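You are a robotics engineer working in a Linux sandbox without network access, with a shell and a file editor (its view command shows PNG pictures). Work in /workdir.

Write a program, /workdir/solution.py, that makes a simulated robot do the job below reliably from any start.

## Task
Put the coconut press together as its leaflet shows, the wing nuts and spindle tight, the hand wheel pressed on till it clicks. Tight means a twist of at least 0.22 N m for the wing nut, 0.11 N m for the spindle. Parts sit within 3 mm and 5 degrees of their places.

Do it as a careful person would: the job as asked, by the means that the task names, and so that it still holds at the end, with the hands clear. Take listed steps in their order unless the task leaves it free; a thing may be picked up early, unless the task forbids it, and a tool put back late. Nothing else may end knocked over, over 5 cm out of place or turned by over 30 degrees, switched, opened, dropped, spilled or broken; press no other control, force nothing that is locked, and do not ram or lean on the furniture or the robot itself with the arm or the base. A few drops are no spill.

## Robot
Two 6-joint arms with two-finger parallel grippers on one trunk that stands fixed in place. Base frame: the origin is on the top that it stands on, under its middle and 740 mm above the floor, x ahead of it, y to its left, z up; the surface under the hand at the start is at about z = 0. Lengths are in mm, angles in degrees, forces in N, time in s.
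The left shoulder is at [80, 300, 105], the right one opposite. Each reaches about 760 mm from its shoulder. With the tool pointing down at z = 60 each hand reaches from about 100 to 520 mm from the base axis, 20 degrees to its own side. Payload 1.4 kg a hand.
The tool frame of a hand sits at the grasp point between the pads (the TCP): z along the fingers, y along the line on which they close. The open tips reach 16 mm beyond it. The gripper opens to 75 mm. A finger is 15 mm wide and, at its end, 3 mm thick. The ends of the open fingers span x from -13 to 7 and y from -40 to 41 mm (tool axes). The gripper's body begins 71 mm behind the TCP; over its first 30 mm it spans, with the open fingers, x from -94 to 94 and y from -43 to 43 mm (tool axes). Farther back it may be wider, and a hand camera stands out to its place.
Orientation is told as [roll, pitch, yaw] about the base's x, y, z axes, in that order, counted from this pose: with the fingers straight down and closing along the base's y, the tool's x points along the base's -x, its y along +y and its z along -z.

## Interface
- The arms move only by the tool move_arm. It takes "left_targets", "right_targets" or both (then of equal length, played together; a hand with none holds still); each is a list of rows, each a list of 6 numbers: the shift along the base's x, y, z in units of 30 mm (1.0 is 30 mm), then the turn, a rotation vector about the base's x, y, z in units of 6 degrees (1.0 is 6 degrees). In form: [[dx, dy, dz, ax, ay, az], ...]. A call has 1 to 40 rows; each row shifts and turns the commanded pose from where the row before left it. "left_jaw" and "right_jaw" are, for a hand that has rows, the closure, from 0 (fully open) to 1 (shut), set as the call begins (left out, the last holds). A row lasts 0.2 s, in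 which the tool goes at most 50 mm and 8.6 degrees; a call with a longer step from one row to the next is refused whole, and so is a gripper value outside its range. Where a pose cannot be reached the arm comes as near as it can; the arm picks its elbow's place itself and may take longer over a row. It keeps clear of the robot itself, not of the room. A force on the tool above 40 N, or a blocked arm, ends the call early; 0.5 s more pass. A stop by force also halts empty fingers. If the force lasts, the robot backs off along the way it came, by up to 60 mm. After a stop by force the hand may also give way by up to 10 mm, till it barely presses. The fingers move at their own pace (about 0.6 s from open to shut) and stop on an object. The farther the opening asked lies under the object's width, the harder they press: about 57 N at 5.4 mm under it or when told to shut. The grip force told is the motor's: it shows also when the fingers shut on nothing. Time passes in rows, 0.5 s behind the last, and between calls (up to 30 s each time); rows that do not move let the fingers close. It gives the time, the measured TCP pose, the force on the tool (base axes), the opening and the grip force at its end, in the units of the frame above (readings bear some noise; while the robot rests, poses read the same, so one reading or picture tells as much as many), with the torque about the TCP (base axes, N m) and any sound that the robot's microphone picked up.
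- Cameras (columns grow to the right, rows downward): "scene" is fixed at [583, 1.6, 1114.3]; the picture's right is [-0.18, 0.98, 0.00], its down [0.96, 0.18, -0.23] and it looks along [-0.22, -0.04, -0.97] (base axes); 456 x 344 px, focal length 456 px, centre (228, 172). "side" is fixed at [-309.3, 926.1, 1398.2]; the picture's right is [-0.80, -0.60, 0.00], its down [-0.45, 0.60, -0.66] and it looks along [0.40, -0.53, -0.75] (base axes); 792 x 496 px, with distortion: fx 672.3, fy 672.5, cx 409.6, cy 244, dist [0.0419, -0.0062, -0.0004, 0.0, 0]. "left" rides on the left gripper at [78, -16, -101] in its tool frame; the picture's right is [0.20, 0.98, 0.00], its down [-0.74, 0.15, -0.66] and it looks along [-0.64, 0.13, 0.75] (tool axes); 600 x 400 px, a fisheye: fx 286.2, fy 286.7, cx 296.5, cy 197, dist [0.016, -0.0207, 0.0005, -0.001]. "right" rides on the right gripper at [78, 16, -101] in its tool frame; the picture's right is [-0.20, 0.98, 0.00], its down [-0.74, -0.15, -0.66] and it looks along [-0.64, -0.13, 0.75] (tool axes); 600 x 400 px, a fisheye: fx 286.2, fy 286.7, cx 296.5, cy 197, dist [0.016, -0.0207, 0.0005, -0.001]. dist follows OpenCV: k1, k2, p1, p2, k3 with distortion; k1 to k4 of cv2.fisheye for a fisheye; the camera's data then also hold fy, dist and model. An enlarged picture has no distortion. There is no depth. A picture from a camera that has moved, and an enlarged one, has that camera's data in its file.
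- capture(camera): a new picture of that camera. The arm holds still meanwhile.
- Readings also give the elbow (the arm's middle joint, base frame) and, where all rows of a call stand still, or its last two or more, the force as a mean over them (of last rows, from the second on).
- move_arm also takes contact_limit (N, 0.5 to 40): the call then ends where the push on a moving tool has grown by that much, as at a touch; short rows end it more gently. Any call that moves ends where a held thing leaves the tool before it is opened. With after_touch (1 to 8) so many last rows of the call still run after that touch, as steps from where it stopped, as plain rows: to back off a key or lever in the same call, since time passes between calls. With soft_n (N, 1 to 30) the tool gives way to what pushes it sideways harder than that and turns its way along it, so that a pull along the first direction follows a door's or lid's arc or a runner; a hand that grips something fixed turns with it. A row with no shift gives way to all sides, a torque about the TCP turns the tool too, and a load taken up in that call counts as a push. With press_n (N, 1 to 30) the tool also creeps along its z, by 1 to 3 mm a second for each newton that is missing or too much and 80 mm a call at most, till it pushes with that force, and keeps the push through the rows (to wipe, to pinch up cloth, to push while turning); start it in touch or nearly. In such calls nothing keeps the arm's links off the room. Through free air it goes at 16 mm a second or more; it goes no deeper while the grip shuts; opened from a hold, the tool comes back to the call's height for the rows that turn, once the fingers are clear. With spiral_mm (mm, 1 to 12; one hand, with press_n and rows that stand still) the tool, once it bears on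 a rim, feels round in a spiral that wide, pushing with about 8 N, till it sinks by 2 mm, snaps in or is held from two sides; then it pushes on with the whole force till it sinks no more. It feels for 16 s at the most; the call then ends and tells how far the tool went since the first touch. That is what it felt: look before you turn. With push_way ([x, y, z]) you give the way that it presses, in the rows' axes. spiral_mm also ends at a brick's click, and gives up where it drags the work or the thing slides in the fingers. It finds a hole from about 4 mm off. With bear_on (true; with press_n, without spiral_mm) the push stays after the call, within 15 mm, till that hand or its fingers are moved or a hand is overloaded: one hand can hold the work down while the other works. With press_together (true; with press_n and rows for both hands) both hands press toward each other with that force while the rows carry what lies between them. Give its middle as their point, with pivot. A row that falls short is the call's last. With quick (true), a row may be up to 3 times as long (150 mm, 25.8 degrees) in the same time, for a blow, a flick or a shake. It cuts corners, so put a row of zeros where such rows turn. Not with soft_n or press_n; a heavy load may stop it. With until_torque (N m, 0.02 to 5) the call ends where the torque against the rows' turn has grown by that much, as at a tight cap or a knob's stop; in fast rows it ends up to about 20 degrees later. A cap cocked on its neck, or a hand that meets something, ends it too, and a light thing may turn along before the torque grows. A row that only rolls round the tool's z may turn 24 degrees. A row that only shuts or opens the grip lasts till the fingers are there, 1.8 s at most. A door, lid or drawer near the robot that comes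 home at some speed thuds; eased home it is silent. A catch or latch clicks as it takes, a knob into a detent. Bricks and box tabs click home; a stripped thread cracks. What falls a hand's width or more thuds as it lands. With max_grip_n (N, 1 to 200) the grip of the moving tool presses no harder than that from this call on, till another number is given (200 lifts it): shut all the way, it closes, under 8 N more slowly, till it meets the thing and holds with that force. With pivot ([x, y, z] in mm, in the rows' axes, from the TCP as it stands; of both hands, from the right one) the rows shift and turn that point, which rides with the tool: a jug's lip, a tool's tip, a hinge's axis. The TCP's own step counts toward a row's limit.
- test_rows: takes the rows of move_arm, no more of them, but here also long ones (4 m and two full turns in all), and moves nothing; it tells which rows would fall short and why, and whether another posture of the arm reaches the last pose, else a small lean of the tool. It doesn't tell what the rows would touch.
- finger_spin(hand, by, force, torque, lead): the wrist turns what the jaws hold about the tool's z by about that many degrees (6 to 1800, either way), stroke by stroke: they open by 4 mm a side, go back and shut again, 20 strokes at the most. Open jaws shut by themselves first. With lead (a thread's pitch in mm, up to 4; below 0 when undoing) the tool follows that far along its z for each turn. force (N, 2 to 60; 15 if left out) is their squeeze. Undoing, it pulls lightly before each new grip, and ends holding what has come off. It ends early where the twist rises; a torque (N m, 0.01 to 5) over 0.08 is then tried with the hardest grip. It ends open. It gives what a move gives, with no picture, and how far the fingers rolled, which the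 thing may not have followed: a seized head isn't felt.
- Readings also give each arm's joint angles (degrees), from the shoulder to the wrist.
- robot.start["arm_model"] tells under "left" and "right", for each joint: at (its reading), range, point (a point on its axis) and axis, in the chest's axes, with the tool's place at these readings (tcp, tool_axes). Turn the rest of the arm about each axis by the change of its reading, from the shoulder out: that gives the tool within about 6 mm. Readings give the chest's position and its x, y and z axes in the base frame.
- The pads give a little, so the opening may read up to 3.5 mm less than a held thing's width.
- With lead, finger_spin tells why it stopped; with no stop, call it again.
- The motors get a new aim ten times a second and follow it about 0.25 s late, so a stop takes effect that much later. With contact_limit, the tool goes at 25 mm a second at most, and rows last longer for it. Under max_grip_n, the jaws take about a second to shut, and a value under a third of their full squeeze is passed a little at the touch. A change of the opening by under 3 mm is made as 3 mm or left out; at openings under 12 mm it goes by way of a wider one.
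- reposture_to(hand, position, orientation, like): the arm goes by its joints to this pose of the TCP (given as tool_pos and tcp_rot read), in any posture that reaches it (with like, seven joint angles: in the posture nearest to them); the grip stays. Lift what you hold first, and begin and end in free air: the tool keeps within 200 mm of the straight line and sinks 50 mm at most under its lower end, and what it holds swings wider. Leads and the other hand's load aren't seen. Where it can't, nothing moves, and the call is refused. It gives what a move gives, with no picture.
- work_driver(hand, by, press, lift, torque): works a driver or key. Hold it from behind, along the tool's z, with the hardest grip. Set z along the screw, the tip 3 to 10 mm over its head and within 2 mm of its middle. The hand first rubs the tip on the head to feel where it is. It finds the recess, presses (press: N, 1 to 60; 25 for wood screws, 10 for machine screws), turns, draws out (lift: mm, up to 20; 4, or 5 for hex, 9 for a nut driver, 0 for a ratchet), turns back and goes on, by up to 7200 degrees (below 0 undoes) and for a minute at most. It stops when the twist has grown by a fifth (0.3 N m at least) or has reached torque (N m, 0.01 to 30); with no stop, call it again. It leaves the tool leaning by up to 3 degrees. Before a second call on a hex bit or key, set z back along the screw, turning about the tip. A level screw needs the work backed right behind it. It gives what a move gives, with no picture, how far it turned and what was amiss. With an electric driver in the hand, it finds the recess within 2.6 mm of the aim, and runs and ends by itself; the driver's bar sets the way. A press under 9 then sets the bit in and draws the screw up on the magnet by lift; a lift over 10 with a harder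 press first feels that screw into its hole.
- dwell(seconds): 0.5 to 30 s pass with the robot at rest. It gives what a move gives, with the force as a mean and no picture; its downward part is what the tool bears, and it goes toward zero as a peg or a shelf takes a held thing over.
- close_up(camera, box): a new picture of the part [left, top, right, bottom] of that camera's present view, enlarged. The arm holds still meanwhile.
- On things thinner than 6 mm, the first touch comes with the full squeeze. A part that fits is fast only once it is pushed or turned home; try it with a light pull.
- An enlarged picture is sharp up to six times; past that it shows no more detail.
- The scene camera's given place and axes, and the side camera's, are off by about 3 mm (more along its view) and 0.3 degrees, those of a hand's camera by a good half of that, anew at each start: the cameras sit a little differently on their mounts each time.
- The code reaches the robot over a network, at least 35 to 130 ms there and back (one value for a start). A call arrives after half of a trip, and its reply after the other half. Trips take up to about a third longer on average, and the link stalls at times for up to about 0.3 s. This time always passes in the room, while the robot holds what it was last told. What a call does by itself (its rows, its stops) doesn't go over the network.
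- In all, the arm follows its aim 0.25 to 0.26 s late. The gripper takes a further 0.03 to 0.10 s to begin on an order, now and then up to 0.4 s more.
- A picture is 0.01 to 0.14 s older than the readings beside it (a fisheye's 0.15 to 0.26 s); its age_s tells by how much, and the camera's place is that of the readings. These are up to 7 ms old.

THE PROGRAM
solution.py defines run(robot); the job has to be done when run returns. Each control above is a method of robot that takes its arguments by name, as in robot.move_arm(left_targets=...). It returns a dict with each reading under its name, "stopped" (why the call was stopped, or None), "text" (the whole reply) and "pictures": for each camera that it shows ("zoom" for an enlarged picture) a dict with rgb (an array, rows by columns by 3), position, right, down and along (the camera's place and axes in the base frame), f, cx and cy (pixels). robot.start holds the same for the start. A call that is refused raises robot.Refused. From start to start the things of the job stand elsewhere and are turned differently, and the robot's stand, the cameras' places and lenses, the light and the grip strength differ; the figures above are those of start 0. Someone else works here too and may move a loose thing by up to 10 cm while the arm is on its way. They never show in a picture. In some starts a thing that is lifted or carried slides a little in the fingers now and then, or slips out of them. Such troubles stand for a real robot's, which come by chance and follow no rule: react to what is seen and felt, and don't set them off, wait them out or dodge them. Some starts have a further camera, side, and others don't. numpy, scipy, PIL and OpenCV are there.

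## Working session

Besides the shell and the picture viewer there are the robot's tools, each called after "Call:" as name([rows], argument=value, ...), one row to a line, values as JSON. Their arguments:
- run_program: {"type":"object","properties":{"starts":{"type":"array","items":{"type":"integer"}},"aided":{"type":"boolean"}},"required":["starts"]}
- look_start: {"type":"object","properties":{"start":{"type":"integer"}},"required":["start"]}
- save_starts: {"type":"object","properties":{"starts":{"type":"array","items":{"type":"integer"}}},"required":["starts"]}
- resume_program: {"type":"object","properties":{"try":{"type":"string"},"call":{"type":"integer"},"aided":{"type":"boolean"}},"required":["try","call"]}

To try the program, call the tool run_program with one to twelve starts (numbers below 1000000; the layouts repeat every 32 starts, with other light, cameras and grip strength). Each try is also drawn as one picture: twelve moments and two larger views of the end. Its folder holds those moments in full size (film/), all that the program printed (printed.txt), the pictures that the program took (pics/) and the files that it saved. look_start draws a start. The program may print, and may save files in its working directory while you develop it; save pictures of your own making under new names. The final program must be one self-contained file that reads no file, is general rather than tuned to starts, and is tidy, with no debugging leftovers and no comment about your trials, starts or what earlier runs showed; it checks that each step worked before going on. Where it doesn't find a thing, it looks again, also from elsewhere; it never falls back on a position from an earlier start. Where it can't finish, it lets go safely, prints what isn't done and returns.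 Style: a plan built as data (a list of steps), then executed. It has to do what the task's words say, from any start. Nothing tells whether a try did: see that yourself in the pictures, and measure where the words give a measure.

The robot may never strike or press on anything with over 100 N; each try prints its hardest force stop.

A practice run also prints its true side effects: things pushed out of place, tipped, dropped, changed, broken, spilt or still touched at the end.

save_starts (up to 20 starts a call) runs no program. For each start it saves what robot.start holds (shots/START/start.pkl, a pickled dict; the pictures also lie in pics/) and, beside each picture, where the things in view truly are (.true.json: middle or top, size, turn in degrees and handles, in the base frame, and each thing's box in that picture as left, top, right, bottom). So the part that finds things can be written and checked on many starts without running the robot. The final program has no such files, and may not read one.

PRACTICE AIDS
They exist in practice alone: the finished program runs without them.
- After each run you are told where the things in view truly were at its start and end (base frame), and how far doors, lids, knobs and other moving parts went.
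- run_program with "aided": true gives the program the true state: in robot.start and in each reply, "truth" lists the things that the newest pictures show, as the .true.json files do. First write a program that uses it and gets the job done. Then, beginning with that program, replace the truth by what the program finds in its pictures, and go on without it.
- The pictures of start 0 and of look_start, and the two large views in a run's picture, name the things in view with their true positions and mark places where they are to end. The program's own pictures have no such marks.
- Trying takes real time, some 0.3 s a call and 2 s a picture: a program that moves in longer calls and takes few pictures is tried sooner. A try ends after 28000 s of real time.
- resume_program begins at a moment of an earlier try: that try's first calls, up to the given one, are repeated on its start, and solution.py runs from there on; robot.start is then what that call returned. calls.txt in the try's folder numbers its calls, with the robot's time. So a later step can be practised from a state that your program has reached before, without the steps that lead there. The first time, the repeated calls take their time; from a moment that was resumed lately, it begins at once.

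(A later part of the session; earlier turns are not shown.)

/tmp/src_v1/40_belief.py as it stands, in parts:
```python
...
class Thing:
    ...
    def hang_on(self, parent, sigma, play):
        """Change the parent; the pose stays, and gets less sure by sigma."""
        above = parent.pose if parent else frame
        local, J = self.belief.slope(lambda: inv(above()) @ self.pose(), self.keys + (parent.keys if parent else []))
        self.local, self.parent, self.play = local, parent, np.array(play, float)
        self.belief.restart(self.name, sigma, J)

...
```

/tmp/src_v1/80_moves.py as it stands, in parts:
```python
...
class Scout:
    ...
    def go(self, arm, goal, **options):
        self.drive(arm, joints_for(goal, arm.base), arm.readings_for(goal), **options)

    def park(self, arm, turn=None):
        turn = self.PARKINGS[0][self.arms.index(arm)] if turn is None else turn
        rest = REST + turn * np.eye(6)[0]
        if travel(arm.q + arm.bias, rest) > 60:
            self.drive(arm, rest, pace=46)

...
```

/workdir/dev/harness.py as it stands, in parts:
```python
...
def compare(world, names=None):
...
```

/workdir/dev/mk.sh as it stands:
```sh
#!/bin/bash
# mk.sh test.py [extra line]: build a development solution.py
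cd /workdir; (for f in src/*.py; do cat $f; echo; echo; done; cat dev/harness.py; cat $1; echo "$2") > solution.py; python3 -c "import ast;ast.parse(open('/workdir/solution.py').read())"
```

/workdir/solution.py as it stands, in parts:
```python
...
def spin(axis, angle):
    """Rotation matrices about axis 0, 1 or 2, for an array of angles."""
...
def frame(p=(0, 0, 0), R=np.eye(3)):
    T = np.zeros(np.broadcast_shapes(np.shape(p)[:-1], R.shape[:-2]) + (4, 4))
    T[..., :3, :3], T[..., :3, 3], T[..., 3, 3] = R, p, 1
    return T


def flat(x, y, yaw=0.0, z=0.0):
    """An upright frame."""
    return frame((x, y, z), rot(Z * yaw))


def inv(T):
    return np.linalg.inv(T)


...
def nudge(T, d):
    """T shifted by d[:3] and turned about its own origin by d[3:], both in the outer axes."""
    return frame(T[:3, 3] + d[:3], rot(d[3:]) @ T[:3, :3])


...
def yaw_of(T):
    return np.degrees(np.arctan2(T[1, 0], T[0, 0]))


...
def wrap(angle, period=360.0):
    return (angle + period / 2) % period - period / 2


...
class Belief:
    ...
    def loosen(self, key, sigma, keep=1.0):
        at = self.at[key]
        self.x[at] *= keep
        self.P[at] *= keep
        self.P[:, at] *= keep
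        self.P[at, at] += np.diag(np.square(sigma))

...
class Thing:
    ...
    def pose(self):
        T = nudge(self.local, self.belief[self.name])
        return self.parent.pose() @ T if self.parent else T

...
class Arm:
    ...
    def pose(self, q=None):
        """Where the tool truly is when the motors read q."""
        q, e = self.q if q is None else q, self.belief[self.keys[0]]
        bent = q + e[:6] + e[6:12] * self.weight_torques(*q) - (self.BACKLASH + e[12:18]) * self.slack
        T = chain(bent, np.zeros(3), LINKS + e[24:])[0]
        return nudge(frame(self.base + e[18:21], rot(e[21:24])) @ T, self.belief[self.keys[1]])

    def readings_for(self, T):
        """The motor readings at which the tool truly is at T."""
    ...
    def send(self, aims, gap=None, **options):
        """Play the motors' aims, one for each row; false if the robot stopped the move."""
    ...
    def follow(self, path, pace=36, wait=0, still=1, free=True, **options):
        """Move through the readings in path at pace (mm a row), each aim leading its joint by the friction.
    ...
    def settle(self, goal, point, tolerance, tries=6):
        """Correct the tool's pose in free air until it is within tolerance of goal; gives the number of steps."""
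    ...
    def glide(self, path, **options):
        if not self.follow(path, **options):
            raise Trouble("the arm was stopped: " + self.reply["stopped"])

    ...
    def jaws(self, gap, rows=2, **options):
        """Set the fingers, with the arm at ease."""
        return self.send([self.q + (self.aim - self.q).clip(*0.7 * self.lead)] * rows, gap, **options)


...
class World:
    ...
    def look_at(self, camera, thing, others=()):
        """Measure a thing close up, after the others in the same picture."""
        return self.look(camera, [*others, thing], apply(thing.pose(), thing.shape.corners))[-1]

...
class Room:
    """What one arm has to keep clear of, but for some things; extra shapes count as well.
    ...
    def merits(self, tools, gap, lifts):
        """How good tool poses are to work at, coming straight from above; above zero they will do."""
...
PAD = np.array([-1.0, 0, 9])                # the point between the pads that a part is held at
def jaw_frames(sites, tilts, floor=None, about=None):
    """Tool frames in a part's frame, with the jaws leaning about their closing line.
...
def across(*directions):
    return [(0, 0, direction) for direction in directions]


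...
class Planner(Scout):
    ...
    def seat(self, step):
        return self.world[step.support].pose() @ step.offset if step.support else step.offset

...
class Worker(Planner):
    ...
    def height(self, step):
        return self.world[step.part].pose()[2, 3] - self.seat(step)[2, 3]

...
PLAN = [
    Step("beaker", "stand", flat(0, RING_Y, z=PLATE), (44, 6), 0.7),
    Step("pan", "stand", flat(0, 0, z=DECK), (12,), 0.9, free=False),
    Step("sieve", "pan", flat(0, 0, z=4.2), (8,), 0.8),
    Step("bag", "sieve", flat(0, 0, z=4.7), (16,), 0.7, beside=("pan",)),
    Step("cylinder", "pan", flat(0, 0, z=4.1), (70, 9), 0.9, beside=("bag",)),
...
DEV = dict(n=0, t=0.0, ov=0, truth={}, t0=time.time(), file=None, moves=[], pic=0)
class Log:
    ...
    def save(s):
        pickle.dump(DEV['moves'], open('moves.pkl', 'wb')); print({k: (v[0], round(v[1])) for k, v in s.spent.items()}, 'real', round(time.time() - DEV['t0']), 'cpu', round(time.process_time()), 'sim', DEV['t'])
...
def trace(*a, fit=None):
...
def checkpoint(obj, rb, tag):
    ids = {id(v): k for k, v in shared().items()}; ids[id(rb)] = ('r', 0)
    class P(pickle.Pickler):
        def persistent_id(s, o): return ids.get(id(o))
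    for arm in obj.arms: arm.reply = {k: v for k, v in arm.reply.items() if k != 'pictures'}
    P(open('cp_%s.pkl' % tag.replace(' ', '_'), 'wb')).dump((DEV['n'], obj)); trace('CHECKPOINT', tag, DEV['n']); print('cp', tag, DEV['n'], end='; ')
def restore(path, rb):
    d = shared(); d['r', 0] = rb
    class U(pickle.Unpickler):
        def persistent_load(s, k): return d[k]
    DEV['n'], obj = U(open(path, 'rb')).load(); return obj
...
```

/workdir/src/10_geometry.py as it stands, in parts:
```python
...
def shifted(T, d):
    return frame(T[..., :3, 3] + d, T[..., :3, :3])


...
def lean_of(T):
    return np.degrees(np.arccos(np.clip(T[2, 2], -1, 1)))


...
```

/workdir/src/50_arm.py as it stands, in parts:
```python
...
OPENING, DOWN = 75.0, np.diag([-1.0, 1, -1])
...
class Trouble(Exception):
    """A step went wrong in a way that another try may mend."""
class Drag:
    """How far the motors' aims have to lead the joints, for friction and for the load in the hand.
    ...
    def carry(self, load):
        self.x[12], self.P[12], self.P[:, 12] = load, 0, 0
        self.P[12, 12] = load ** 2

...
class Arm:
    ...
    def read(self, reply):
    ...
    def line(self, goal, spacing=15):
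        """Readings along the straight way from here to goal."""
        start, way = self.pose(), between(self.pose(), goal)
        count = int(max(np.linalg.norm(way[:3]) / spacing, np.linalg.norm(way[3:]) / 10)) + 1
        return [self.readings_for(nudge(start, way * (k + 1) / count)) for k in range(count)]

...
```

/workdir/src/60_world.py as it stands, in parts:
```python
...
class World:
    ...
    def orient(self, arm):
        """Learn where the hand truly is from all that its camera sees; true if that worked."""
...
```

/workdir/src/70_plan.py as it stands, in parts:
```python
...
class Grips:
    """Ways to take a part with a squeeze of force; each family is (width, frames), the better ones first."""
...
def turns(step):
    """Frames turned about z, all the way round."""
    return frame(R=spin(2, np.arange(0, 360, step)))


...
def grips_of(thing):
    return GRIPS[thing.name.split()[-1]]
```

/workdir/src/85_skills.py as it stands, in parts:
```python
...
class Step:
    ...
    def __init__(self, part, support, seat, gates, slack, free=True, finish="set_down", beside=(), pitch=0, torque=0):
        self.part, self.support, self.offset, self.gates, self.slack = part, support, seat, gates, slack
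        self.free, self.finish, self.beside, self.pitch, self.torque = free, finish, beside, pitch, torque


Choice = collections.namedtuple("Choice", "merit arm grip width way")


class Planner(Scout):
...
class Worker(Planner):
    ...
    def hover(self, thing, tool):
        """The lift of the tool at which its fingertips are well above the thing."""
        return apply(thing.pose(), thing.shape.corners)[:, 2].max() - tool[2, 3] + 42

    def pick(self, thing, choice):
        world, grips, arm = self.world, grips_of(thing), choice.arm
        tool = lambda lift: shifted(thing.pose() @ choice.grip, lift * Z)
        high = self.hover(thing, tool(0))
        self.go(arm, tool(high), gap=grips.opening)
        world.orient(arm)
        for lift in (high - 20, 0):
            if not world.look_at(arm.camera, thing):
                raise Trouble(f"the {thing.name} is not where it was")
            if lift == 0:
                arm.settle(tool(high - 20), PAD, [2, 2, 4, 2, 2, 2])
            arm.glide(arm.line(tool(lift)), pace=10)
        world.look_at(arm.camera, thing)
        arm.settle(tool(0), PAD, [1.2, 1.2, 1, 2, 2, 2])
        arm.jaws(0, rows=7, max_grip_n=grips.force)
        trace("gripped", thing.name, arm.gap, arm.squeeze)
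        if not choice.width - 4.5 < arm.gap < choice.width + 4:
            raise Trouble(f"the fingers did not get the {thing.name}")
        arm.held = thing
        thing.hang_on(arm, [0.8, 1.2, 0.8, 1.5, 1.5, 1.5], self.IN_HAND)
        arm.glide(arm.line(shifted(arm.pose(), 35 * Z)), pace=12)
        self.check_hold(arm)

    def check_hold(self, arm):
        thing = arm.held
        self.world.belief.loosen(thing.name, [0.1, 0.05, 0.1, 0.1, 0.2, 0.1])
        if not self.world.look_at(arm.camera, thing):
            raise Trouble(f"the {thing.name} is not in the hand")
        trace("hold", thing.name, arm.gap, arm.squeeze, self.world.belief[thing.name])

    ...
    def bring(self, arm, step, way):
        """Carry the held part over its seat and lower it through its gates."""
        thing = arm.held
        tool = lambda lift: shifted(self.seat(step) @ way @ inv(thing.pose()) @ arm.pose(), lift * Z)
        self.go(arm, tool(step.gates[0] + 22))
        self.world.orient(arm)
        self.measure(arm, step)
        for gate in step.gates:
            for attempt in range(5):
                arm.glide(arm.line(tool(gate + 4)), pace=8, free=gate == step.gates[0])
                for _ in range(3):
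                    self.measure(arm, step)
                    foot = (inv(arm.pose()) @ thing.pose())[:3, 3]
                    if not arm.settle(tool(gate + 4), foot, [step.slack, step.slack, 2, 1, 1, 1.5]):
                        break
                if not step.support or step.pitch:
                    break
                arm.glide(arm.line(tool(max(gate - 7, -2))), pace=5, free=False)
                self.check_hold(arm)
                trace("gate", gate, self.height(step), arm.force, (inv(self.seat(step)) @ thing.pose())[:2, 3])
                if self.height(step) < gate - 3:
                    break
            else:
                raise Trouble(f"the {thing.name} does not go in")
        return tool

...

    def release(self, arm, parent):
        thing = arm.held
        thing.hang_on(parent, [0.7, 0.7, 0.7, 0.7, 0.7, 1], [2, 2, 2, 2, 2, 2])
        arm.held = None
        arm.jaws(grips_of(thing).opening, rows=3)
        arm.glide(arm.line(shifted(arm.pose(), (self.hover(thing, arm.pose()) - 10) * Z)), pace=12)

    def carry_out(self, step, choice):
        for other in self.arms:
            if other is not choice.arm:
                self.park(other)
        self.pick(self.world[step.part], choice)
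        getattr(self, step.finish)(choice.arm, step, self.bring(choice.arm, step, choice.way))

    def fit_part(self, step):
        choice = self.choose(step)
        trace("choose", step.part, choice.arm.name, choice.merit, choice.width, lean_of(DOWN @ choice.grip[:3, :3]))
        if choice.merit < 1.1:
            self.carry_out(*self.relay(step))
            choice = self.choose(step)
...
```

```bash
cd /workdir; cat > dev/t_nut2.py <<'E'
def jawf(tilt): return jaw_frames(across(90), [tilt], 6)[0]
def window(self, arm, step, gap, lifts, want):
    th=self.world[step.part]; seat=self.seat(step); room=Room(self.world, arm, (th,), alone=True)
    tilts=np.arange(20,66,5); az=np.arange(0,360,5)
    tools=frame(seat[:3,3], spin(2,az))@np.array([jawf(t) for t in tilts])[:,None]
    m=room.merits(tools,gap,lifts); best=(-9,)
    for n in range(8,want//5+1):
        mm=np.min([np.roll(m,k,1) for k in range(n+1)],0); sc=np.where(mm>0,np.minimum(mm,0.6)+n*5/100+0.1*mm-tilts[:,None]/400,-9)
        i,j=np.unravel_index(sc.argmax(),sc.shape); best=max(best,(sc[i,j],tilts[i],az[j],n*5,mm[i,j]))
    return best
def run(robot):
    rb = Log(robot)
    try:
        w = restore('/workdir/runs/021_start12/cp_end.pkl', rb); W=w.world; step=PLAN[7]; th=W[step.part]
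        for a in w.arms: a.drag=Drag(a)
        arm=w.arms[1]; b=window(w,arm,step,62,(0,9),100); trace('window',b); _,tilt,first,length,_=b
        def rep(tag):
            T=inv(w.seat(step))@th.pose(); t=min((e[1] for e in DEV['truth']['nut']),key=lambda t:-t['centre'][2]); st=DEV['truth']['stand'][0][1]
            trace('X',tag,'rel',T[:3,3],'yaw',yaw_of(th.pose()),'gap',arm.gap,'F',arm.force,'T',arm.torque,'aim-q',arm.aim-arm.q,'true',t['centre'][2],t['yaw'],st['centre'][:2],st['yaw'],arm.reply['stopped'])
        tool=lambda a,dz=0: flat(*w.seat(step)[:2,3],a,th.pose()[2,3]+dz)@jawf(tilt)
        azim=lambda: first-length/2+wrap(yaw_of(arm.pose()@inv(jawf(tilt)))-first+length/2)
        def arc(to,dz=0):
            a0=azim(); n=int(abs(to-a0)/10)+1
            return [arm.readings_for(tool(a0+(to-a0)*k/n,dz*k/n)) for k in range(1,n+1)]
        def startaz():
            for a in first-np.arange(0,length,2.):
                ph=abs(wrap(a-yaw_of(th.pose()),180))
                if ph<15 or ph>82: return a
        arm.jaws(62,rows=1); tight=False
        for k in range(40):
            arm.glide(arc(startaz()),pace=36)
            W.look_at(arm.camera,th,[W['stand']])
            arm.settle(tool(startaz()),PAD,[1.5,1.5,2,3,3,6],tries=3)
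            arm.jaws(0,rows=6,max_grip_n=25); a0=azim(); h=w.height(step); rep('grip %d'%k)
            if h<1.6 and not tight: tight=True; checkpoint(w,rb,'near')
            done=arm.follow(arc(first-length,(first-length-a0)/360*1.5),pace=12 if tight else 30,free=False,until_torque=0.3)
            d=azim()-a0; rep('turned %.0f'%d)
            th.local=nudge(th.local,np.r_[0,0,d/360*1.5,0,0,d]); W.belief.loosen(th.name,[.1,.1,.15,.2,.2,3])
            if not done: print(arm.reply['text']); break
            arm.jaws(62,rows=2)
        checkpoint(w,rb,'stopped')
        arm.send([arm.aim]*3); rep('still')
        W.look_at(arm.camera,th,[W['stand']]); rep('look')
        arm.jaws(0,rows=3,max_grip_n=200); rep('hard'); a0=azim()
        for k in range(1,11):
            arm.follow([arm.readings_for(tool(a0-3*k))],pace=12,free=False,still=2); W.look_at(arm.camera,W['stand']); rep('over %d went %.1f'%(3*k,azim()-a0))
    except Exception: traceback.print_exc()
    finally: rb.save()
E
dev/mk.sh dev/t_nut2.py 2>/dev/null || ./mk.sh dev/t_nut2.py; ls -la solution.py
```

```text
-rw-r--r-- 1 agent agent 101332 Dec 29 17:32 solution.py
```

Call:
resume_program(try="021_start12", call=469, aided=true)

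```text
start 12: the program ran to its end; ended at 890 s after 162 calls; force stops 0; side effects: cp nut1 is still touched; picture: runs/022_start12/film.png
truly, at the start (base frame, mm): press stand middle [238.0, 5.0, 91.0], turned -3.0 degrees; drip pan middle [269.0, 226.0, 10.0], turned -102.0 degrees; sieve disc middle [230.0, 384.0, 11.0], turned -109.0 degrees; pulp bag middle [505.0, 365.0, 33.0], turned -60.0 degrees; press cylinder middle [437.0, 177.0, 44.0], turned -81.0 degrees; piston middle [169.0, -189.0, 23.0], turned -147.0 degrees; crossbar middle [545.0, -327.0, 11.0], turned 44.0 degrees; enamel beaker middle [376.0, -223.0, 19.0], turned 37.0 degrees; wing nut middle [375.0, -309.0, 12.0], turned 103.0 degrees; wing nut middle [284.0, -222.0, 12.0], turned -120.0 degrees; spindle middle [394.0, -411.0, 12.0], turned 131.0 degrees; hand wheel middle [185.0, -314.0, 13.0], turned 179.0 degrees; spindle block middle [260.0, -310.0, 14.0], turned 90.0 degrees; locking peg middle [460.0, 525.0, 46.0], turned 90.0 degrees; cross divider middle [290.0, 516.0, 35.0], turned 0.0 degrees; locking peg middle [460.0, 575.0, 46.0], turned 90.0 degrees
truly, at the end (base frame, mm): press stand middle [238.0, 5.0, 91.0], turned -3.0 degrees; drip pan middle [239.0, 14.0, 62.0], turned -3.0 degrees; press cylinder middle [241.0, 31.0, 100.0], turned -173.0 degrees; piston middle [241.0, 30.0, 130.0], turned -134.0 degrees; crossbar middle [239.0, 32.0, 167.0], turned -3.0 degrees; enamel beaker middle [233.0, -72.0, 27.0], turned 94.0 degrees; wing nut middle [375.0, -309.0, 12.0], turned 103.0 degrees; wing nut middle [329.0, 27.0, 180.0], turned -129.0 degrees; spindle middle [394.0, -411.0, 12.0], turned 131.0 degrees; hand wheel middle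 [185.0, -314.0, 13.0], turned 179.0 degrees; press leaflet middle [594.0, 25.0, 133.0], turned -90.0 degrees; cross divider middle [290.0, 516.0, 35.0], turned 0.0 degrees; spindle block middle [260.0, -310.0, 14.0], turned 90.0 degrees; end wall middle [290.0, 558.0, 35.0], turned 0.0 degrees; cross divider middle [290.0, 600.0, 35.0], turned 0.0 degrees; cross divider middle [290.0, 642.0, 35.0], turned 0.0 degrees
cp near 576; time: 863.9
left_tool_pos: [267.9, 517.3, 424.1]
left_tcp_rot: [-173.8, -61.6, -138.9]
left_force: [-0.4, -0.4, 0.0]
left_ft_torque: [0.01, 0.0, 0.03]
left_finger_gap: 46.2
left_grip_force: 0.1
left_joint angles: [-45.1, -47.6, 0.0, 136.2, -26.9, 92.6, 1.9]
left_elbow: [-64.0, 176.1, 283.1]
right_tool_pos: [320.3, 29.4, 198.8]
right_tcp_rot: [5.5, -36.3, 30.9]
right_force: [1.2, 0.7, 0.6]
right_ft_torque: [-0.12, 0.13, 0.08]
right_finger_gap: 19.8
right_grip_force: 28.2
right_joint angles: [52.8, 10.0, 0.0, 81.6, 52.4, 97.5, 17.7]
right_elbow: [100.1, -247.9, 364.8]
right joints allow a turn about the tool's z of: [100.0, -140.0]
chest position: [0.0, 0.1, 105.0]
chest axes: [[1.0, 0.0, 0.0], [0.0, 1.0, 0.0], [0.0, 0.0, 1.0]]
stopped in row 28 (right hand): the torque grew by the amount asked; the commanded pose is now the measured one
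cp stopped 608; {'move_arm': (127, 581), 'close_up': (35, 36)} real 780 cpu 9 sim 889.7
```

```bash
cd /workdir; grep -v -e ' look ' -e ' around ' -e examine -e ' hold ' runs/022_start12/trace.txt > /tmp/t; head -14 /tmp/t | cut -c1-230; echo ...; tail -34 /tmp/t | cut -c1-230; grep 'X look' runs/022_start12/trace.txt
```

```text
469 486 window [1.63 35.00 100.00 100.00 1.18]
472 492 settle 0 [-0.17 0.63 -1.87 -0.21 0.05 0.27]
473 495 X grip 0 rel [0.04 -0.13 8.14] yaw 0.49 gap 43.40 F [-3.89 -1.60 -1.50] T [-0.09 -0.04 -0.05] aim-q [-0.21 0.84 -0.69 0.51 -0.64 -0.41] true 189.00 -179.00 [238.00 5.00] -3.00 None
474 501 X turned -97 rel [0.04 -0.13 8.14] yaw 0.49 gap 43.40 F [-3.20 -9.70 0.10] T [0.01 0.04 0.16] aim-q [0.29 1.84 -1.43 1.36 1.46 1.61] true 188.00 84.00 [238.00 5.00] -3.00 None
478 508 settle 1 [0.48 -0.17 -0.15 0.14 0.26 -0.65]
479 510 X grip 1 rel [0.13 -0.14 7.67] yaw -96.50 gap 31.20 F [-5.50 -2.71 -3.80] T [-0.03 -0.07 -0.09] aim-q [-0.13 0.82 -0.73 0.47 -0.45 -0.33] true 188.00 84.00 [238.00 5.00] -3.00 None
480 517 X turned -98 rel [0.13 -0.14 7.67] yaw -96.50 gap 18.80 F [-3.10 -7.90 -0.40] T [-0.04 0.05 0.18] aim-q [0.24 1.89 -1.94 1.81 1.33 1.50] true 188.00 -20.00 [238.00 5.00] -3.00 None
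486 527 settle 3 [-0.81 1.19 -0.00 0.86 -0.74 -0.87]
487 529 X grip 2 rel [0.15 -0.08 7.27] yaw 159.31 gap 43.60 F [-3.73 -4.03 -1.49] T [0.17 0.07 0.10] aim-q [0.32 0.85 -0.85 0.62 0.99 0.60] true 188.00 -20.00 [238.00 5.00] -3.00 None
488 534 X turned -76 rel [0.15 -0.08 7.27] yaw 159.31 gap 43.60 F [-3.20 -10.60 -0.70] T [0.07 0.03 0.15] aim-q [0.39 1.97 -2.21 1.76 1.14 1.46] true 188.00 -96.00 [238.00 5.00] -3.00 None
492 541 settle 1 [0.49 0.03 -0.25 -0.16 0.40 0.47]
493 543 X grip 3 rel [0.13 -0.08 6.93] yaw 84.16 gap 26.80 F [-3.24 -0.99 -1.83] T [-0.06 -0.02 -0.08] aim-q [-0.21 0.86 -0.77 0.55 -0.57 -0.54] true 188.00 -96.00 [238.00 5.00] -3.00 None
494 550 X turned -97 rel [0.13 -0.08 6.93] yaw 84.16 gap 18.80 F [-4.00 -8.60 -0.50] T [0.04 0.04 0.14] aim-q [0.27 1.58 -1.47 1.31 1.23 1.44] true 187.00 161.00 [238.00 5.00] -3.00 None
498 557 settle 1 [-0.14 0.49 0.09 -0.31 -0.93 -4.29]
...
571 746 X turned -92 rel [0.18 0.09 1.74] yaw -101.49 gap 18.80 F [-1.20 -6.70 0.20] T [-0.03 0.05 0.14] aim-q [0.74 1.54 -1.22 1.39 1.62 1.98] true 182.00 -20.00 [238.00 5.00] -3.00 None
575 753 settle 1 [0.45 0.51 0.20 0.62 -1.01 -4.97]
576 755 X grip 18 rel [0.17 0.07 1.35] yaw 159.07 gap 43.20 F [-4.97 -3.36 -1.43] T [0.07 -0.14 0.04] aim-q [0.15 0.53 -0.40 -1.09 1.09 1.11] true 182.00 -20.00 [238.00 5.00] -3.00 None
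576 755 CHECKPOINT near 576
577 765 X turned -81 rel [0.17 0.07 1.35] yaw 159.07 gap 43.20 F [-2.90 -8.70 0.00] T [0.01 0.01 0.14] aim-q [0.73 1.50 -1.38 1.07 2.17 1.74] true 182.00 -101.00 [238.00 5.00] -3.00 None
581 772 settle 1 [-0.12 -1.12 -0.58 0.13 0.38 1.23]
582 774 X grip 19 rel [0.14 0.05 0.95] yaw 79.75 gap 30.40 F [-6.65 -4.47 -5.42] T [0.03 -0.04 -0.09] aim-q [0.07 0.67 -0.31 0.33 -0.54 -0.29] true 182.00 -101.00 [238.00 5.00] -3.00 None
584 787 X turned -93 rel [0.14 0.05 0.95] yaw 79.75 gap 18.80 F [-2.40 -8.50 -0.40] T [0.08 0.07 0.11] aim-q [0.90 1.14 -0.69 0.76 1.69 1.69] true 181.00 159.00 [238.00 5.00] -3.00 None
588 795 settle 1 [-0.17 0.29 -0.74 0.61 -0.86 -4.79]
589 797 X grip 20 rel [0.11 0.09 0.63] yaw -20.05 gap 43.20 F [-6.30 -4.22 -2.02] T [0.11 -0.12 0.08] aim-q [0.05 0.53 -0.16 -1.16 1.00 1.11] true 181.00 159.00 [238.00 5.00] -3.00 None
590 806 X turned -80 rel [0.11 0.09 0.63] yaw -20.05 gap 43.20 F [-4.10 -8.70 1.00] T [-0.07 0.08 0.17] aim-q [0.60 1.86 -1.82 1.55 1.59 1.90] true 181.00 79.00 [238.00 5.00] -3.00 None
593 812 settle 0 [1.36 -1.44 -1.00 -0.16 0.13 -2.14]
594 814 X grip 21 rel [0.09 0.08 0.33] yaw -101.72 gap 30.40 F [-3.13 -1.51 -1.77] T [-0.01 -0.03 -0.08] aim-q [0.07 0.51 -0.19 0.15 -0.46 -0.24] true 181.00 79.00 [238.00 5.00] -3.00 None
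596 827 X turned -94 rel [0.09 0.08 0.33] yaw -101.72 gap 18.60 F [-2.50 -9.40 0.40] T [0.03 0.09 0.12] aim-q [0.70 1.57 -1.31 1.41 1.22 1.81] true 180.00 -20.00 [238.00 5.00] -3.00 None
600 834 settle 1 [0.52 -0.00 -0.09 0.46 -0.73 -3.74]
601 836 X grip 22 rel [0.11 0.10 -0.07] yaw 159.07 gap 43.40 F [-5.34 -4.16 -3.62] T [0.05 -0.15 0.07] aim-q [0.10 0.50 -0.25 0.27 0.97 1.04] true 180.00 -21.00 [238.00 5.00] -3.00 None
602 846 X turned -79 rel [0.11 0.10 -0.07] yaw 159.07 gap 43.20 F [-3.00 -9.20 0.00] T [0.09 0.05 0.32] aim-q [0.71 1.53 -1.26 1.21 2.00 2.19] true 180.00 -100.00 [238.00 5.00] -3.00 None
606 853 settle 1 [0.04 -0.57 0.27 0.06 0.07 0.16]
607 855 X grip 23 rel [0.10 0.08 -0.41] yaw 80.33 gap 26.80 F [-6.03 -3.36 -4.50] T [-0.02 -0.02 -0.09] aim-q [0.08 0.59 -0.13 0.09 -0.43 -0.26] true 180.00 -100.00 [238.00 5.00] -3.00 None
608 864 stopped stopped in row 28 (right hand): the torque grew by the amount asked; the commanded pose is now the measured one
608 864 X turned -59 rel [0.10 0.08 -0.41] yaw 80.33 gap 19.80 F [1.20 0.70 0.60] T [-0.12 0.13 0.08] aim-q [0.00 0.00 0.00 0.00 0.00 0.00] true 180.00 -109.00 [238.00 5.00] -3.00 stopped in row 28 (right hand): the torque grew by
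608 864 CHECKPOINT stopped 608
609 865 X still rel [0.10 0.08 -0.65] yaw 21.64 gap 19.80 F [0.73 0.50 0.18] T [-0.14 0.12 0.04] aim-q [0.07 -0.02 0.02 -0.01 0.06 0.22] true 180.00 -109.00 [238.00 5.00] -3.00 None
611 867 X hard rel [0.12 -0.02 -0.52] yaw 11.18 gap 19.60 F [0.81 0.65 0.41] T [-0.15 0.17 0.16] aim-q [0.04 -0.00 0.01 0.01 0.16 0.35] true 180.00 -109.00 [238.00 5.00] -3.00 None
613 868 X over 3 went -0.8 rel [0.16 -0.14 -0.39] yaw 11.30 gap 19.60 F [0.73 -6.45 0.20] T [0.25 0.26 0.60] aim-q [0.96 1.02 -0.85 1.41 2.17 3.38] true 180.00 -110.00 [238.00 5.00] -3.00 None
615 870 X over 6 went -3.6 rel [0.16 -0.15 -0.37] yaw 11.32 gap 19.60 F [-0.29 -8.40 0.04] T [-0.01 0.33 0.67] aim-q [0.85 1.45 -1.53 2.11 1.84 4.07] true 180.00 -113.00 [238.00 5.00] -3.00 None
617 873 X over 9 went -6.2 rel [0.16 -0.16 -0.37] yaw 11.32 gap 19.60 F [-0.28 -9.39 0.21] T [0.15 0.31 0.81] aim-q [0.89 1.36 -1.38 2.10 1.86 4.62] true 180.00 -116.00 [238.00 5.00] -3.00 None
619 875 X over 12 went -8.6 rel [0.16 -0.16 -0.37] yaw 11.32 gap 19.60 F [0.59 -8.43 -0.49] T [0.00 0.43 0.91] aim-q [0.89 1.44 -1.48 2.29 1.94 5.30] true 180.00 -117.00 [238.00 5.00] -3.00 None
621 878 X over 15 went -11.1 rel [0.16 -0.15 -0.37] yaw 11.33 gap 19.60 F [0.58 -9.25 0.18] T [-0.03 0.39 1.00] aim-q [1.00 1.35 -1.25 2.19 2.34 5.82] true 180.00 -119.00 [238.00 5.00] -3.00 None
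623 880 X over 18 went -13.8 rel [0.16 -0.15 -0.37] yaw 11.33 gap 19.80 F [3.01 -6.89 -0.24] T [-0.03 0.46 1.10] aim-q [0.89 1.27 -1.12 2.13 2.01 6.28] true 180.00 -121.00 [238.00 5.00] -3.00 None
625 882 X over 21 went -16.1 rel [0.16 -0.15 -0.37] yaw 11.33 gap 19.80 F [1.32 -8.90 0.05] T [-0.24 0.47 1.20] aim-q [0.74 1.29 -1.16 2.20 1.83 7.08] true 180.00 -123.00 [238.00 5.00] -3.00 None
627 885 X over 24 went -18.3 rel [0.16 -0.15 -0.37] yaw 11.33 gap 19.80 F [1.00 -8.29 0.11] T [-0.39 0.41 1.20] aim-q [0.84 1.46 -1.37 2.60 2.00 8.07] true 180.00 -125.00 [238.00 5.00] -3.00 None
629 887 X over 27 went -21.0 rel [0.17 -0.15 -0.37] yaw 11.33 gap 19.80 F [1.53 -9.39 0.42] T [-0.33 0.41 1.30] aim-q [0.73 1.17 -0.90 2.22 1.78 8.38] true 180.00 -127.00 [238.00 5.00] -3.00 None
631 890 X over 30 went -23.7 rel [0.17 -0.15 -0.37] yaw 11.33 gap 20.00 F [1.96 -9.25 -0.10] T [-0.39 0.48 1.38] aim-q [0.67 1.38 -1.20 2.62 1.67 8.87] true 180.00 -129.00 [238.00 5.00] -3.00 None
610 865 X look rel [0.12 -0.02 -0.52] yaw 11.18 gap 19.80 F [0.73 0.50 0.18] T [-0.14 0.12 0.04] aim-q [0.07 -0.02 0.02 -0.01 0.06 0.22] true 180.00 -109.00 [238.00 5.00] -3.00 None
```

```bash
cd /workdir
cat > src/87_thread.py <<'E'
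# ---------------------------------------------------------------- threads and the push fit

TURNING = {"nut": Grips(200, 8, (44, jaw_frames(across(90), range(20, 71, 5), 6))),
           "spindle": Grips(200, 9, (27.6, jaw_frames(across(90), range(20, 76, 5), about=57)))}

Swing = collections.namedtuple("Swing", "merit arm grip first length")


class Fitter(Worker):
    """Turns parts home in strokes about the vertical, with the hand leaning as far as its reach asks."""

    def swing_for(self, arm, step):
        """The best range of headings, clockwise from the first, through which the hand can go round the part."""
        thing, grips = self.world[step.part], TURNING[step.part.split()[-1]]
        tools = frame(self.seat(step)[:3, 3]) @ turns(5) @ grips.frames[:, None]
        room = Room(self.world, arm, (thing,), alone=True)
        merits = least = room.merits(tools, grips.opening, (0, max(self.height(step), 0)))
        swings = []
        for count in range(1, 23):
            least = np.minimum(least, np.roll(merits, count, 1))
            worth = (least > 0) * (np.minimum(least, 0.6) + 0.1 * least + count / 15 - grips.costs[:, None] / 2)
            g, k = np.unravel_index(worth.argmax(), worth.shape)
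            swings.append(Swing(worth[g, k], arm, grips.frames[g], 5.0 * k, 5.0 * count))
        return max(swings[13:], key=lambda swing: swing.merit)

    def heading(self, swing):
        middle = swing.first - swing.length / 2
        return middle + wrap(yaw_of(swing.arm.pose() @ inv(swing.grip)) - middle)

    def round_part(self, step, swing, heading, lift=0.0):
        """The tool's frame about the part, at a heading."""
        return flat(*self.seat(step)[:2, 3], heading, self.world[step.part].pose()[2, 3] + lift) @ swing.grip

    def arc(self, step, swing, to, sink=0.0):
        """Readings for the way round the part to a heading, going down by sink."""
        start = self.heading(swing)
        shares = np.linspace(0, 1, int(abs(to - start) / 10) + 2)[1:]
        return [swing.arm.readings_for(self.round_part(step, swing, start + share * (to - start), -share * sink))
                for share in shares]

    def hold_heading(self, step, swing):
        """The first heading at which the jaws meet a wing nut squarely: on its hub, or on the tips of its wings."""
        thing, headings = self.world[step.part], swing.first - np.arange(0, 90, 2.0)
        off = np.abs(wrap(headings - yaw_of(thing.pose()), 180))
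        return headings[np.argmax((off < 16) | (off > 81))] if thing.kind.fold else swing.first

    def start_thread(self, arm, step, tool):
        """Set the held part on its thread and give it a first turn under a light push."""
        thing, gate = arm.held, step.gates[-1]
        arm.glide(arm.line(tool(gate - 10)), pace=5, free=False, still=2)
        self.check_hold(arm)
        trace("thread", self.height(step), arm.force, (inv(self.seat(step)) @ thing.pose())[:2, 3])
        start, axis = tool(self.height(step) - 6), frame(self.seat(step)[:3, 3])
        path = [arm.readings_for(axis @ flat(0, 0, -turn) @ inv(axis) @ start) for turn in np.arange(0, 76, 7.5)]
        arm.follow(path, pace=20, free=False, until_torque=0.4)
        self.check_hold(arm)
        trace("thread", self.height(step), arm.force, arm.torque, (inv(self.seat(step)) @ thing.pose())[:2, 3])
        if self.height(step) > gate - 2.5:
            raise Trouble(f"the {thing.name} does not take its thread")
        self.release(arm, self.world[step.support], rise=False)

    def stroke(self, step, swing):
        """Take the part, turn it clockwise and let go; true if the twist ended the stroke."""
        world, arm, thing = self.world, swing.arm, self.world[step.part]
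        opening = TURNING[step.part.split()[-1]].opening
        arm.glide(self.arc(step, swing, self.hold_heading(step, swing)), pace=44)
        if not world.look_at(arm.camera, thing, [world["stand"]]):
            raise Trouble(f"the {thing.name} is not on its thread")
        arm.settle(self.round_part(step, swing, self.hold_heading(step, swing)), PAD, [2.2, 2.2, 2.5, 3.5, 3.5, 7], 3)
        start, end, height = self.heading(swing), swing.first - swing.length, self.height(step)
        push = 3.0 * (height > step.gates[-1] - 6)
        path = self.arc(step, swing, end, (start - end) / 360 * step.pitch + push)
        free = arm.follow(path, pace=40 if height > 0.6 * step.pitch else 14, wait=2, free=False, gap=0,
                          max_grip_n=200, until_torque=2 * step.torque)
        turn = self.heading(swing) - start
        trace("stroke", thing.name, height, yaw_of(thing.pose()), start, turn, arm.gap, arm.force, arm.torque, free)
        thing.local = nudge(thing.local, np.r_[0, 0, turn / 360 * step.pitch, 0, 0, turn])
        world.belief.loosen(thing.name, [0.05, 0.05, 0.15 * step.pitch, 0.1, 0.1, 4 if free else 20])
        arm.jaws(opening, rows=1)
        return not free

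    def tighten(self, step):
        thing = self.world[step.part]
        swing = max((self.swing_for(arm, step) for arm in self.arms), key=lambda swing: swing.merit)
        arm, opening = swing.arm, TURNING[step.part.split()[-1]].opening
        trace("swing", arm.name, swing.merit, lean_of(DOWN @ swing.grip[:3, :3]), swing.first, swing.length)
        if swing.merit <= 0:
            raise Trouble(f"no hand can turn the {thing.name}")
        self.clear_for(arm)
        tool = self.round_part(step, swing, self.hold_heading(step, swing))
        self.go(arm, shifted(tool, (self.hover(thing, tool) - 15) * Z), gap=opening)
        self.world.orient(arm)
        self.world.look_at(arm.camera, thing, [self.world["stand"]])
        arm.glide(arm.line(self.round_part(step, swing, self.hold_heading(step, swing))), pace=10)
        stops = 0
        for _ in range(int((self.height(step) + 8) / step.pitch * 6)):
            stops = stops + 1 if self.stroke(step, swing) else 0
            if stops == 2:
                break
        self.rise(arm, thing)
        if stops < 2:
            raise Trouble(f"the {thing.name} does not get tight")

    def screw(self, arm, step, tool):
        self.start_thread(arm, step, tool)
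        self.rise(arm, self.world[step.part])
        self.tighten(step)
E
python3 - <<'E'
p='/workdir/src/85_skills.py'; s=open(p).read()
s=s.replace('''    def release(self, arm, parent):
        thing = arm.held
        thing.hang_on(parent, [0.7, 0.7, 0.7, 0.7, 0.7, 1], [2, 2, 2, 2, 2, 2])
        arm.held = None
        arm.jaws(grips_of(thing).opening, rows=3)
        arm.glide(arm.line(shifted(arm.pose(), (self.hover(thing, arm.pose()) - 10) * Z)), pace=12)

    def carry_out(self, step, choice):
        for other in self.arms:
            if other is not choice.arm:
                self.park(other)
''','''    def release(self, arm, parent):
        thing = arm.held
        thing.hang_on(parent, [0.7, 0.7, 0.7, 0.7, 0.7, 1], [2, 2, 2, 2, 2, 2])
        arm.held = None
        arm.jaws(grips_of(thing).opening, rows=3)
        arm.drag.carry(0)
        self.rise(arm, thing)

    def rise(self, arm, thing):
        arm.glide(arm.line(shifted(arm.pose(), (self.hover(thing, arm.pose()) - 15) * Z)), pace=12)

    def clear_for(self, arm):
        for other in self.arms:
            if other is not arm:
                self.park(other)

    def carry_out(self, step, choice):
        self.clear_for(choice.arm)
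''')
s=s.replace('''        arm.held = thing
        thing.hang_on''','''        arm.held = thing
        arm.drag.carry(min(thing.shape.radius / 350, 0.2))
        thing.hang_on''')
s=s.replace("arm.settle(tool(high - 20), PAD, [2, 2, 4, 2, 2, 2])","arm.settle(tool(high - 20), PAD, [3, 3, 6, 3, 3, 3], 3)")
s=s.replace("arm.settle(tool(0), PAD, [1.2, 1.2, 1, 2, 2, 2])","arm.settle(tool(0), PAD, [1.6, 1.6, 1.4, 2.5, 2.5, 3], 4)")
s=s.replace("""if not arm.settle(tool(gate + 4), foot, [step.slack, step.slack, 2, 1, 1, 1.5]):""","""if not arm.settle(tool(gate + 4), foot, step.tolerance(thing)):""")
s=s.replace("""        self.free, self.finish, self.beside, self.pitch, self.torque = free, finish, beside, pitch, torque
""","""        self.free, self.finish, self.beside, self.pitch, self.torque = free, finish, beside, pitch, torque

    def tolerance(self, thing):
        lean = np.clip(100 / thing.shape.radius, 1, 2)
        return [self.slack, self.slack, 2.5, lean, lean, 8 if self.free else np.degrees(self.slack / thing.shape.radius) + 0.2]
""")
open(p,'w').write(s)
p='/workdir/src/87_thread.py'; s=open(p).read()
s=s.replace("self.release(arm, self.world[step.support], rise=False)","self.release(arm, self.world[step.support])").replace("        self.rise(arm, self.world[step.part])\n        self.tighten","        self.tighten")
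open(p,'w').write(s)
E
cat > dev/t_nut3.py <<'E'
def run(robot):
    rb = Log(robot)
    try:
        w = restore('/workdir/runs/022_start12/cp_near.pkl', rb); W=w.world; w.__class__=Fitter
        arm=w.arms[1]; arm.jaws(60,rows=1); w.rise(arm,W['first nut']); w.tighten(PLAN[7]); compare(W,['first nut'])
        for step in PLAN[8:10]:
            checkpoint(w, rb, step.part); w.fit_part(step); compare(w.world, [step.part, 'stand','piston'])
        checkpoint(w, rb, 'end')
    except Exception: traceback.print_exc()
    finally: rb.save()
_t=Fitter.tighten
def tighten(self, step): checkpoint(self,self.world.robot,'tighten '+step.part); _t(self,step)
Fitter.tighten=tighten
E
dev/mk.sh dev/t_nut3.py
```

```text
(no output)
```

Call:
resume_program(try="022_start12", call=576, aided=true)

```text
start 12: the program ran to its end; ended at 929 s after 95 calls; force stops 0; side effects: cp nut0 is still touched; picture: runs/023_start12/film.png
truly, at the start (base frame, mm): press stand middle [238.0, 5.0, 91.0], turned -3.0 degrees; drip pan middle [269.0, 226.0, 10.0], turned -102.0 degrees; sieve disc middle [230.0, 384.0, 11.0], turned -109.0 degrees; pulp bag middle [505.0, 365.0, 33.0], turned -60.0 degrees; press cylinder middle [437.0, 177.0, 44.0], turned -81.0 degrees; piston middle [169.0, -189.0, 23.0], turned -147.0 degrees; crossbar middle [545.0, -327.0, 11.0], turned 44.0 degrees; enamel beaker middle [376.0, -223.0, 19.0], turned 37.0 degrees; wing nut middle [375.0, -309.0, 12.0], turned 103.0 degrees; wing nut middle [284.0, -222.0, 12.0], turned -120.0 degrees; spindle middle [394.0, -411.0, 12.0], turned 131.0 degrees; hand wheel middle [185.0, -314.0, 13.0], turned 179.0 degrees; spindle block middle [260.0, -310.0, 14.0], turned 90.0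 degrees; locking peg middle [460.0, 525.0, 46.0], turned 90.0 degrees; cross divider middle [290.0, 516.0, 35.0], turned 0.0 degrees; locking peg middle [460.0, 575.0, 46.0], turned 90.0 degrees
truly, at the end (base frame, mm): press stand middle [238.0, 5.0, 91.0], turned -3.0 degrees; drip pan middle [239.0, 14.0, 62.0], turned -3.0 degrees; press cylinder middle [241.0, 31.0, 100.0], turned -173.0 degrees; piston middle [241.0, 30.0, 130.0], turned -134.0 degrees; crossbar middle [239.0, 32.0, 167.0], turned -3.0 degrees; enamel beaker middle [233.0, -72.0, 27.0], turned 94.0 degrees; wing nut middle [155.0, 45.0, 196.0], turned -124.0 degrees; wing nut middle [329.0, 27.0, 180.0], turned -111.0 degrees; spindle middle [394.0, -411.0, 12.0], turned 131.0 degrees; hand wheel middle [185.0, -314.0, 13.0], turned 179.0 degrees; cross divider middle [290.0, 516.0, 35.0], turned 0.0 degrees; end wall middle [290.0, 558.0, 35.0], turned 0.0 degrees; cross divider middle [290.0, 600.0, 35.0], turned 0.0 degrees; cross divider middle [290.0, 642.0, 35.0], turned 0.0 degrees; locking peg middle [460.0, 525.0, 46.0], turned 90.0 degrees; locking peg middle [460.0, 575.0, 46.0], turned 90.0 degrees
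cp tighten first nut 578; cp second nut 611; Traceback (most recent call last):
  File "solution.py", line 2023, in run
    checkpoint(w, rb, step.part); w.fit_part(step); compare(w.world, [step.part, 'stand','piston'])
                                  ~~~~~~~~~~^^^^^^
  File "solution.py", line 1821, in fit_part
    self.carry_out(step, choice)
    ~~~~~~~~~~~~~~^^^^^^^^^^^^^^
  File "solution.py", line 1811, in carry_out
    getattr(self, step.finish)(choice.arm, step, self.bring(choice.arm, step, choice.way))
    ~~~~~~~~~~~~~~~~~~~~~~~~~~^^^^^^^^^^^^^^^^^^^^^^^^^^^^^^^^^^^^^^^^^^^^^^^^^^^^^^^^^^^^
  File "solution.py", line 1928, in screw
    self.start_thread(arm, step, tool)
    ~~~~~~~~~~~~~~~~~^^^^^^^^^^^^^^^^^
  File "solution.py", line 1882, in start_thread
    raise Trouble(f"the {thing.name} does not take its thread")
<run_path>.Trouble: the second nut does not take its thread
{'move_arm': (63, 185), 'capture': (3, 3), 'close_up': (29, 26)} real 556 cpu 6 sim 929.2
```

```bash
cd /workdir; grep -v -e ' look ' -e ' around ' -e examine runs/023_start12/trace.txt | cut -c1-230
```

```text
578 758 CHECKPOINT tighten first nut 578
578 758 swing left 2.10 40.00 10.00 110.00
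585 774 settle 0 [0.96 1.82 0.40 0.33 -0.03 0.17]
586 780 stroke first nut 1.45 159.79 -6.17 -93.14 18.40 [-8.60 3.10 0.30] [-0.01 0.07 0.17] True
590 788 settle 1 [0.40 -0.75 -1.54 -0.71 -0.05 -4.96]
591 793 stroke first nut 1.06 58.56 -19.04 -80.86 42.80 [-7.90 3.20 -0.80] [0.05 -0.18 0.15] True
594 799 settle 0 [-1.20 -0.94 1.52 -0.03 -0.32 1.96]
595 808 stroke first nut 0.74 -21.40 -7.96 -91.69 18.40 [-6.80 2.60 0.10] [0.17 0.00 0.13] True
598 814 settle 0 [-1.76 0.29 -0.26 0.19 0.22 -6.39]
599 823 stroke first nut 0.41 -120.76 -15.61 -83.90 42.40 [-6.40 2.30 -0.50] [0.11 0.13 0.12] True
603 831 settle 1 [-0.20 1.13 2.16 -0.14 0.05 0.08]
604 840 stopped stopped in row 32 (left hand): the torque grew by the amount asked; the commanded pose is now the measured one
604 840 stroke first nut 0.06 154.78 -10.08 -77.13 18.40 [0.80 -0.60 0.10] [0.08 0.06 0.07] False
608 847 settle 1 [-0.97 0.98 -0.65 -0.96 -0.39 -6.30]
609 849 stopped stopped in row 6 (left hand): the torque grew by the amount asked; the commanded pose is now the measured one
609 849 stroke first nut -0.23 70.61 -5.70 -3.04 42.80 [-1.50 5.20 0.60] [0.09 -0.07 -0.25] False
611 852 cmp first nut [326.59 25.32 179.80] err [-2.41 -1.68 -0.20] yaw 67.57 -111.00 lean 0.49 0 at 611
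611 852 CHECKPOINT second nut 611
611 852 choose second nut right 2.03 20.70 40.00
620 869 settle 3 [-4.81 -2.77 1.40 -0.82 1.08 -1.26]
626 876 settle 4 [-7.22 -1.55 0.70 1.44 1.64 -1.66]
627 879 gripped second nut 20.00 33.00
629 880 hold second nut 20.00 33.10 [-1.25 9.02 1.47 0.37 -1.19 1.27]
633 891 hold second nut 20.00 32.90 [-0.95 9.23 1.12 0.20 -1.21 1.35]
636 891 relative second nut [5.52 0.50 35.23] 2.19 sd [0.14 0.16 0.15 0.29 0.31 0.14]
638 895 hold second nut 20.00 32.80 [-0.56 9.40 0.64 0.08 -0.86 1.43]
641 895 relative second nut [2.37 2.47 16.50] 1.37 sd [0.15 0.18 0.20 0.24 0.26 0.14]
647 904 settle 6 [-2.47 -4.42 -1.65 0.29 0.82 -1.44]
648 904 hold second nut 19.80 32.60 [-0.59 9.47 0.73 -0.01 -0.61 1.60]
651 904 relative second nut [2.46 4.42 19.85] 1.02 sd [0.12 0.14 0.15 0.22 0.23 0.13]
657 912 settle 6 [-2.20 -3.84 -2.54 0.84 0.45 -0.60]
658 912 hold second nut 19.80 33.50 [-0.57 9.52 0.71 -0.13 -0.51 1.70]
661 912 relative second nut [2.00 3.80 20.66] 1.18 sd [0.13 0.15 0.14 0.21 0.22 0.13]
667 920 settle 6 [-2.16 -3.86 -3.20 0.95 0.44 -0.59]
669 923 hold second nut 19.80 32.10 [-0.55 9.56 0.68 -0.19 -0.43 1.85]
669 923 thread 13.72 [4.53 5.12 7.03] [0.49 3.96]
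671 929 hold second nut 19.80 32.90 [-0.54 9.60 0.67 -0.23 -0.36 1.93]
671 929 thread 16.12 [0.40 -6.00 -7.10] [0.10 0.02 0.15] [5.73 9.96]
```

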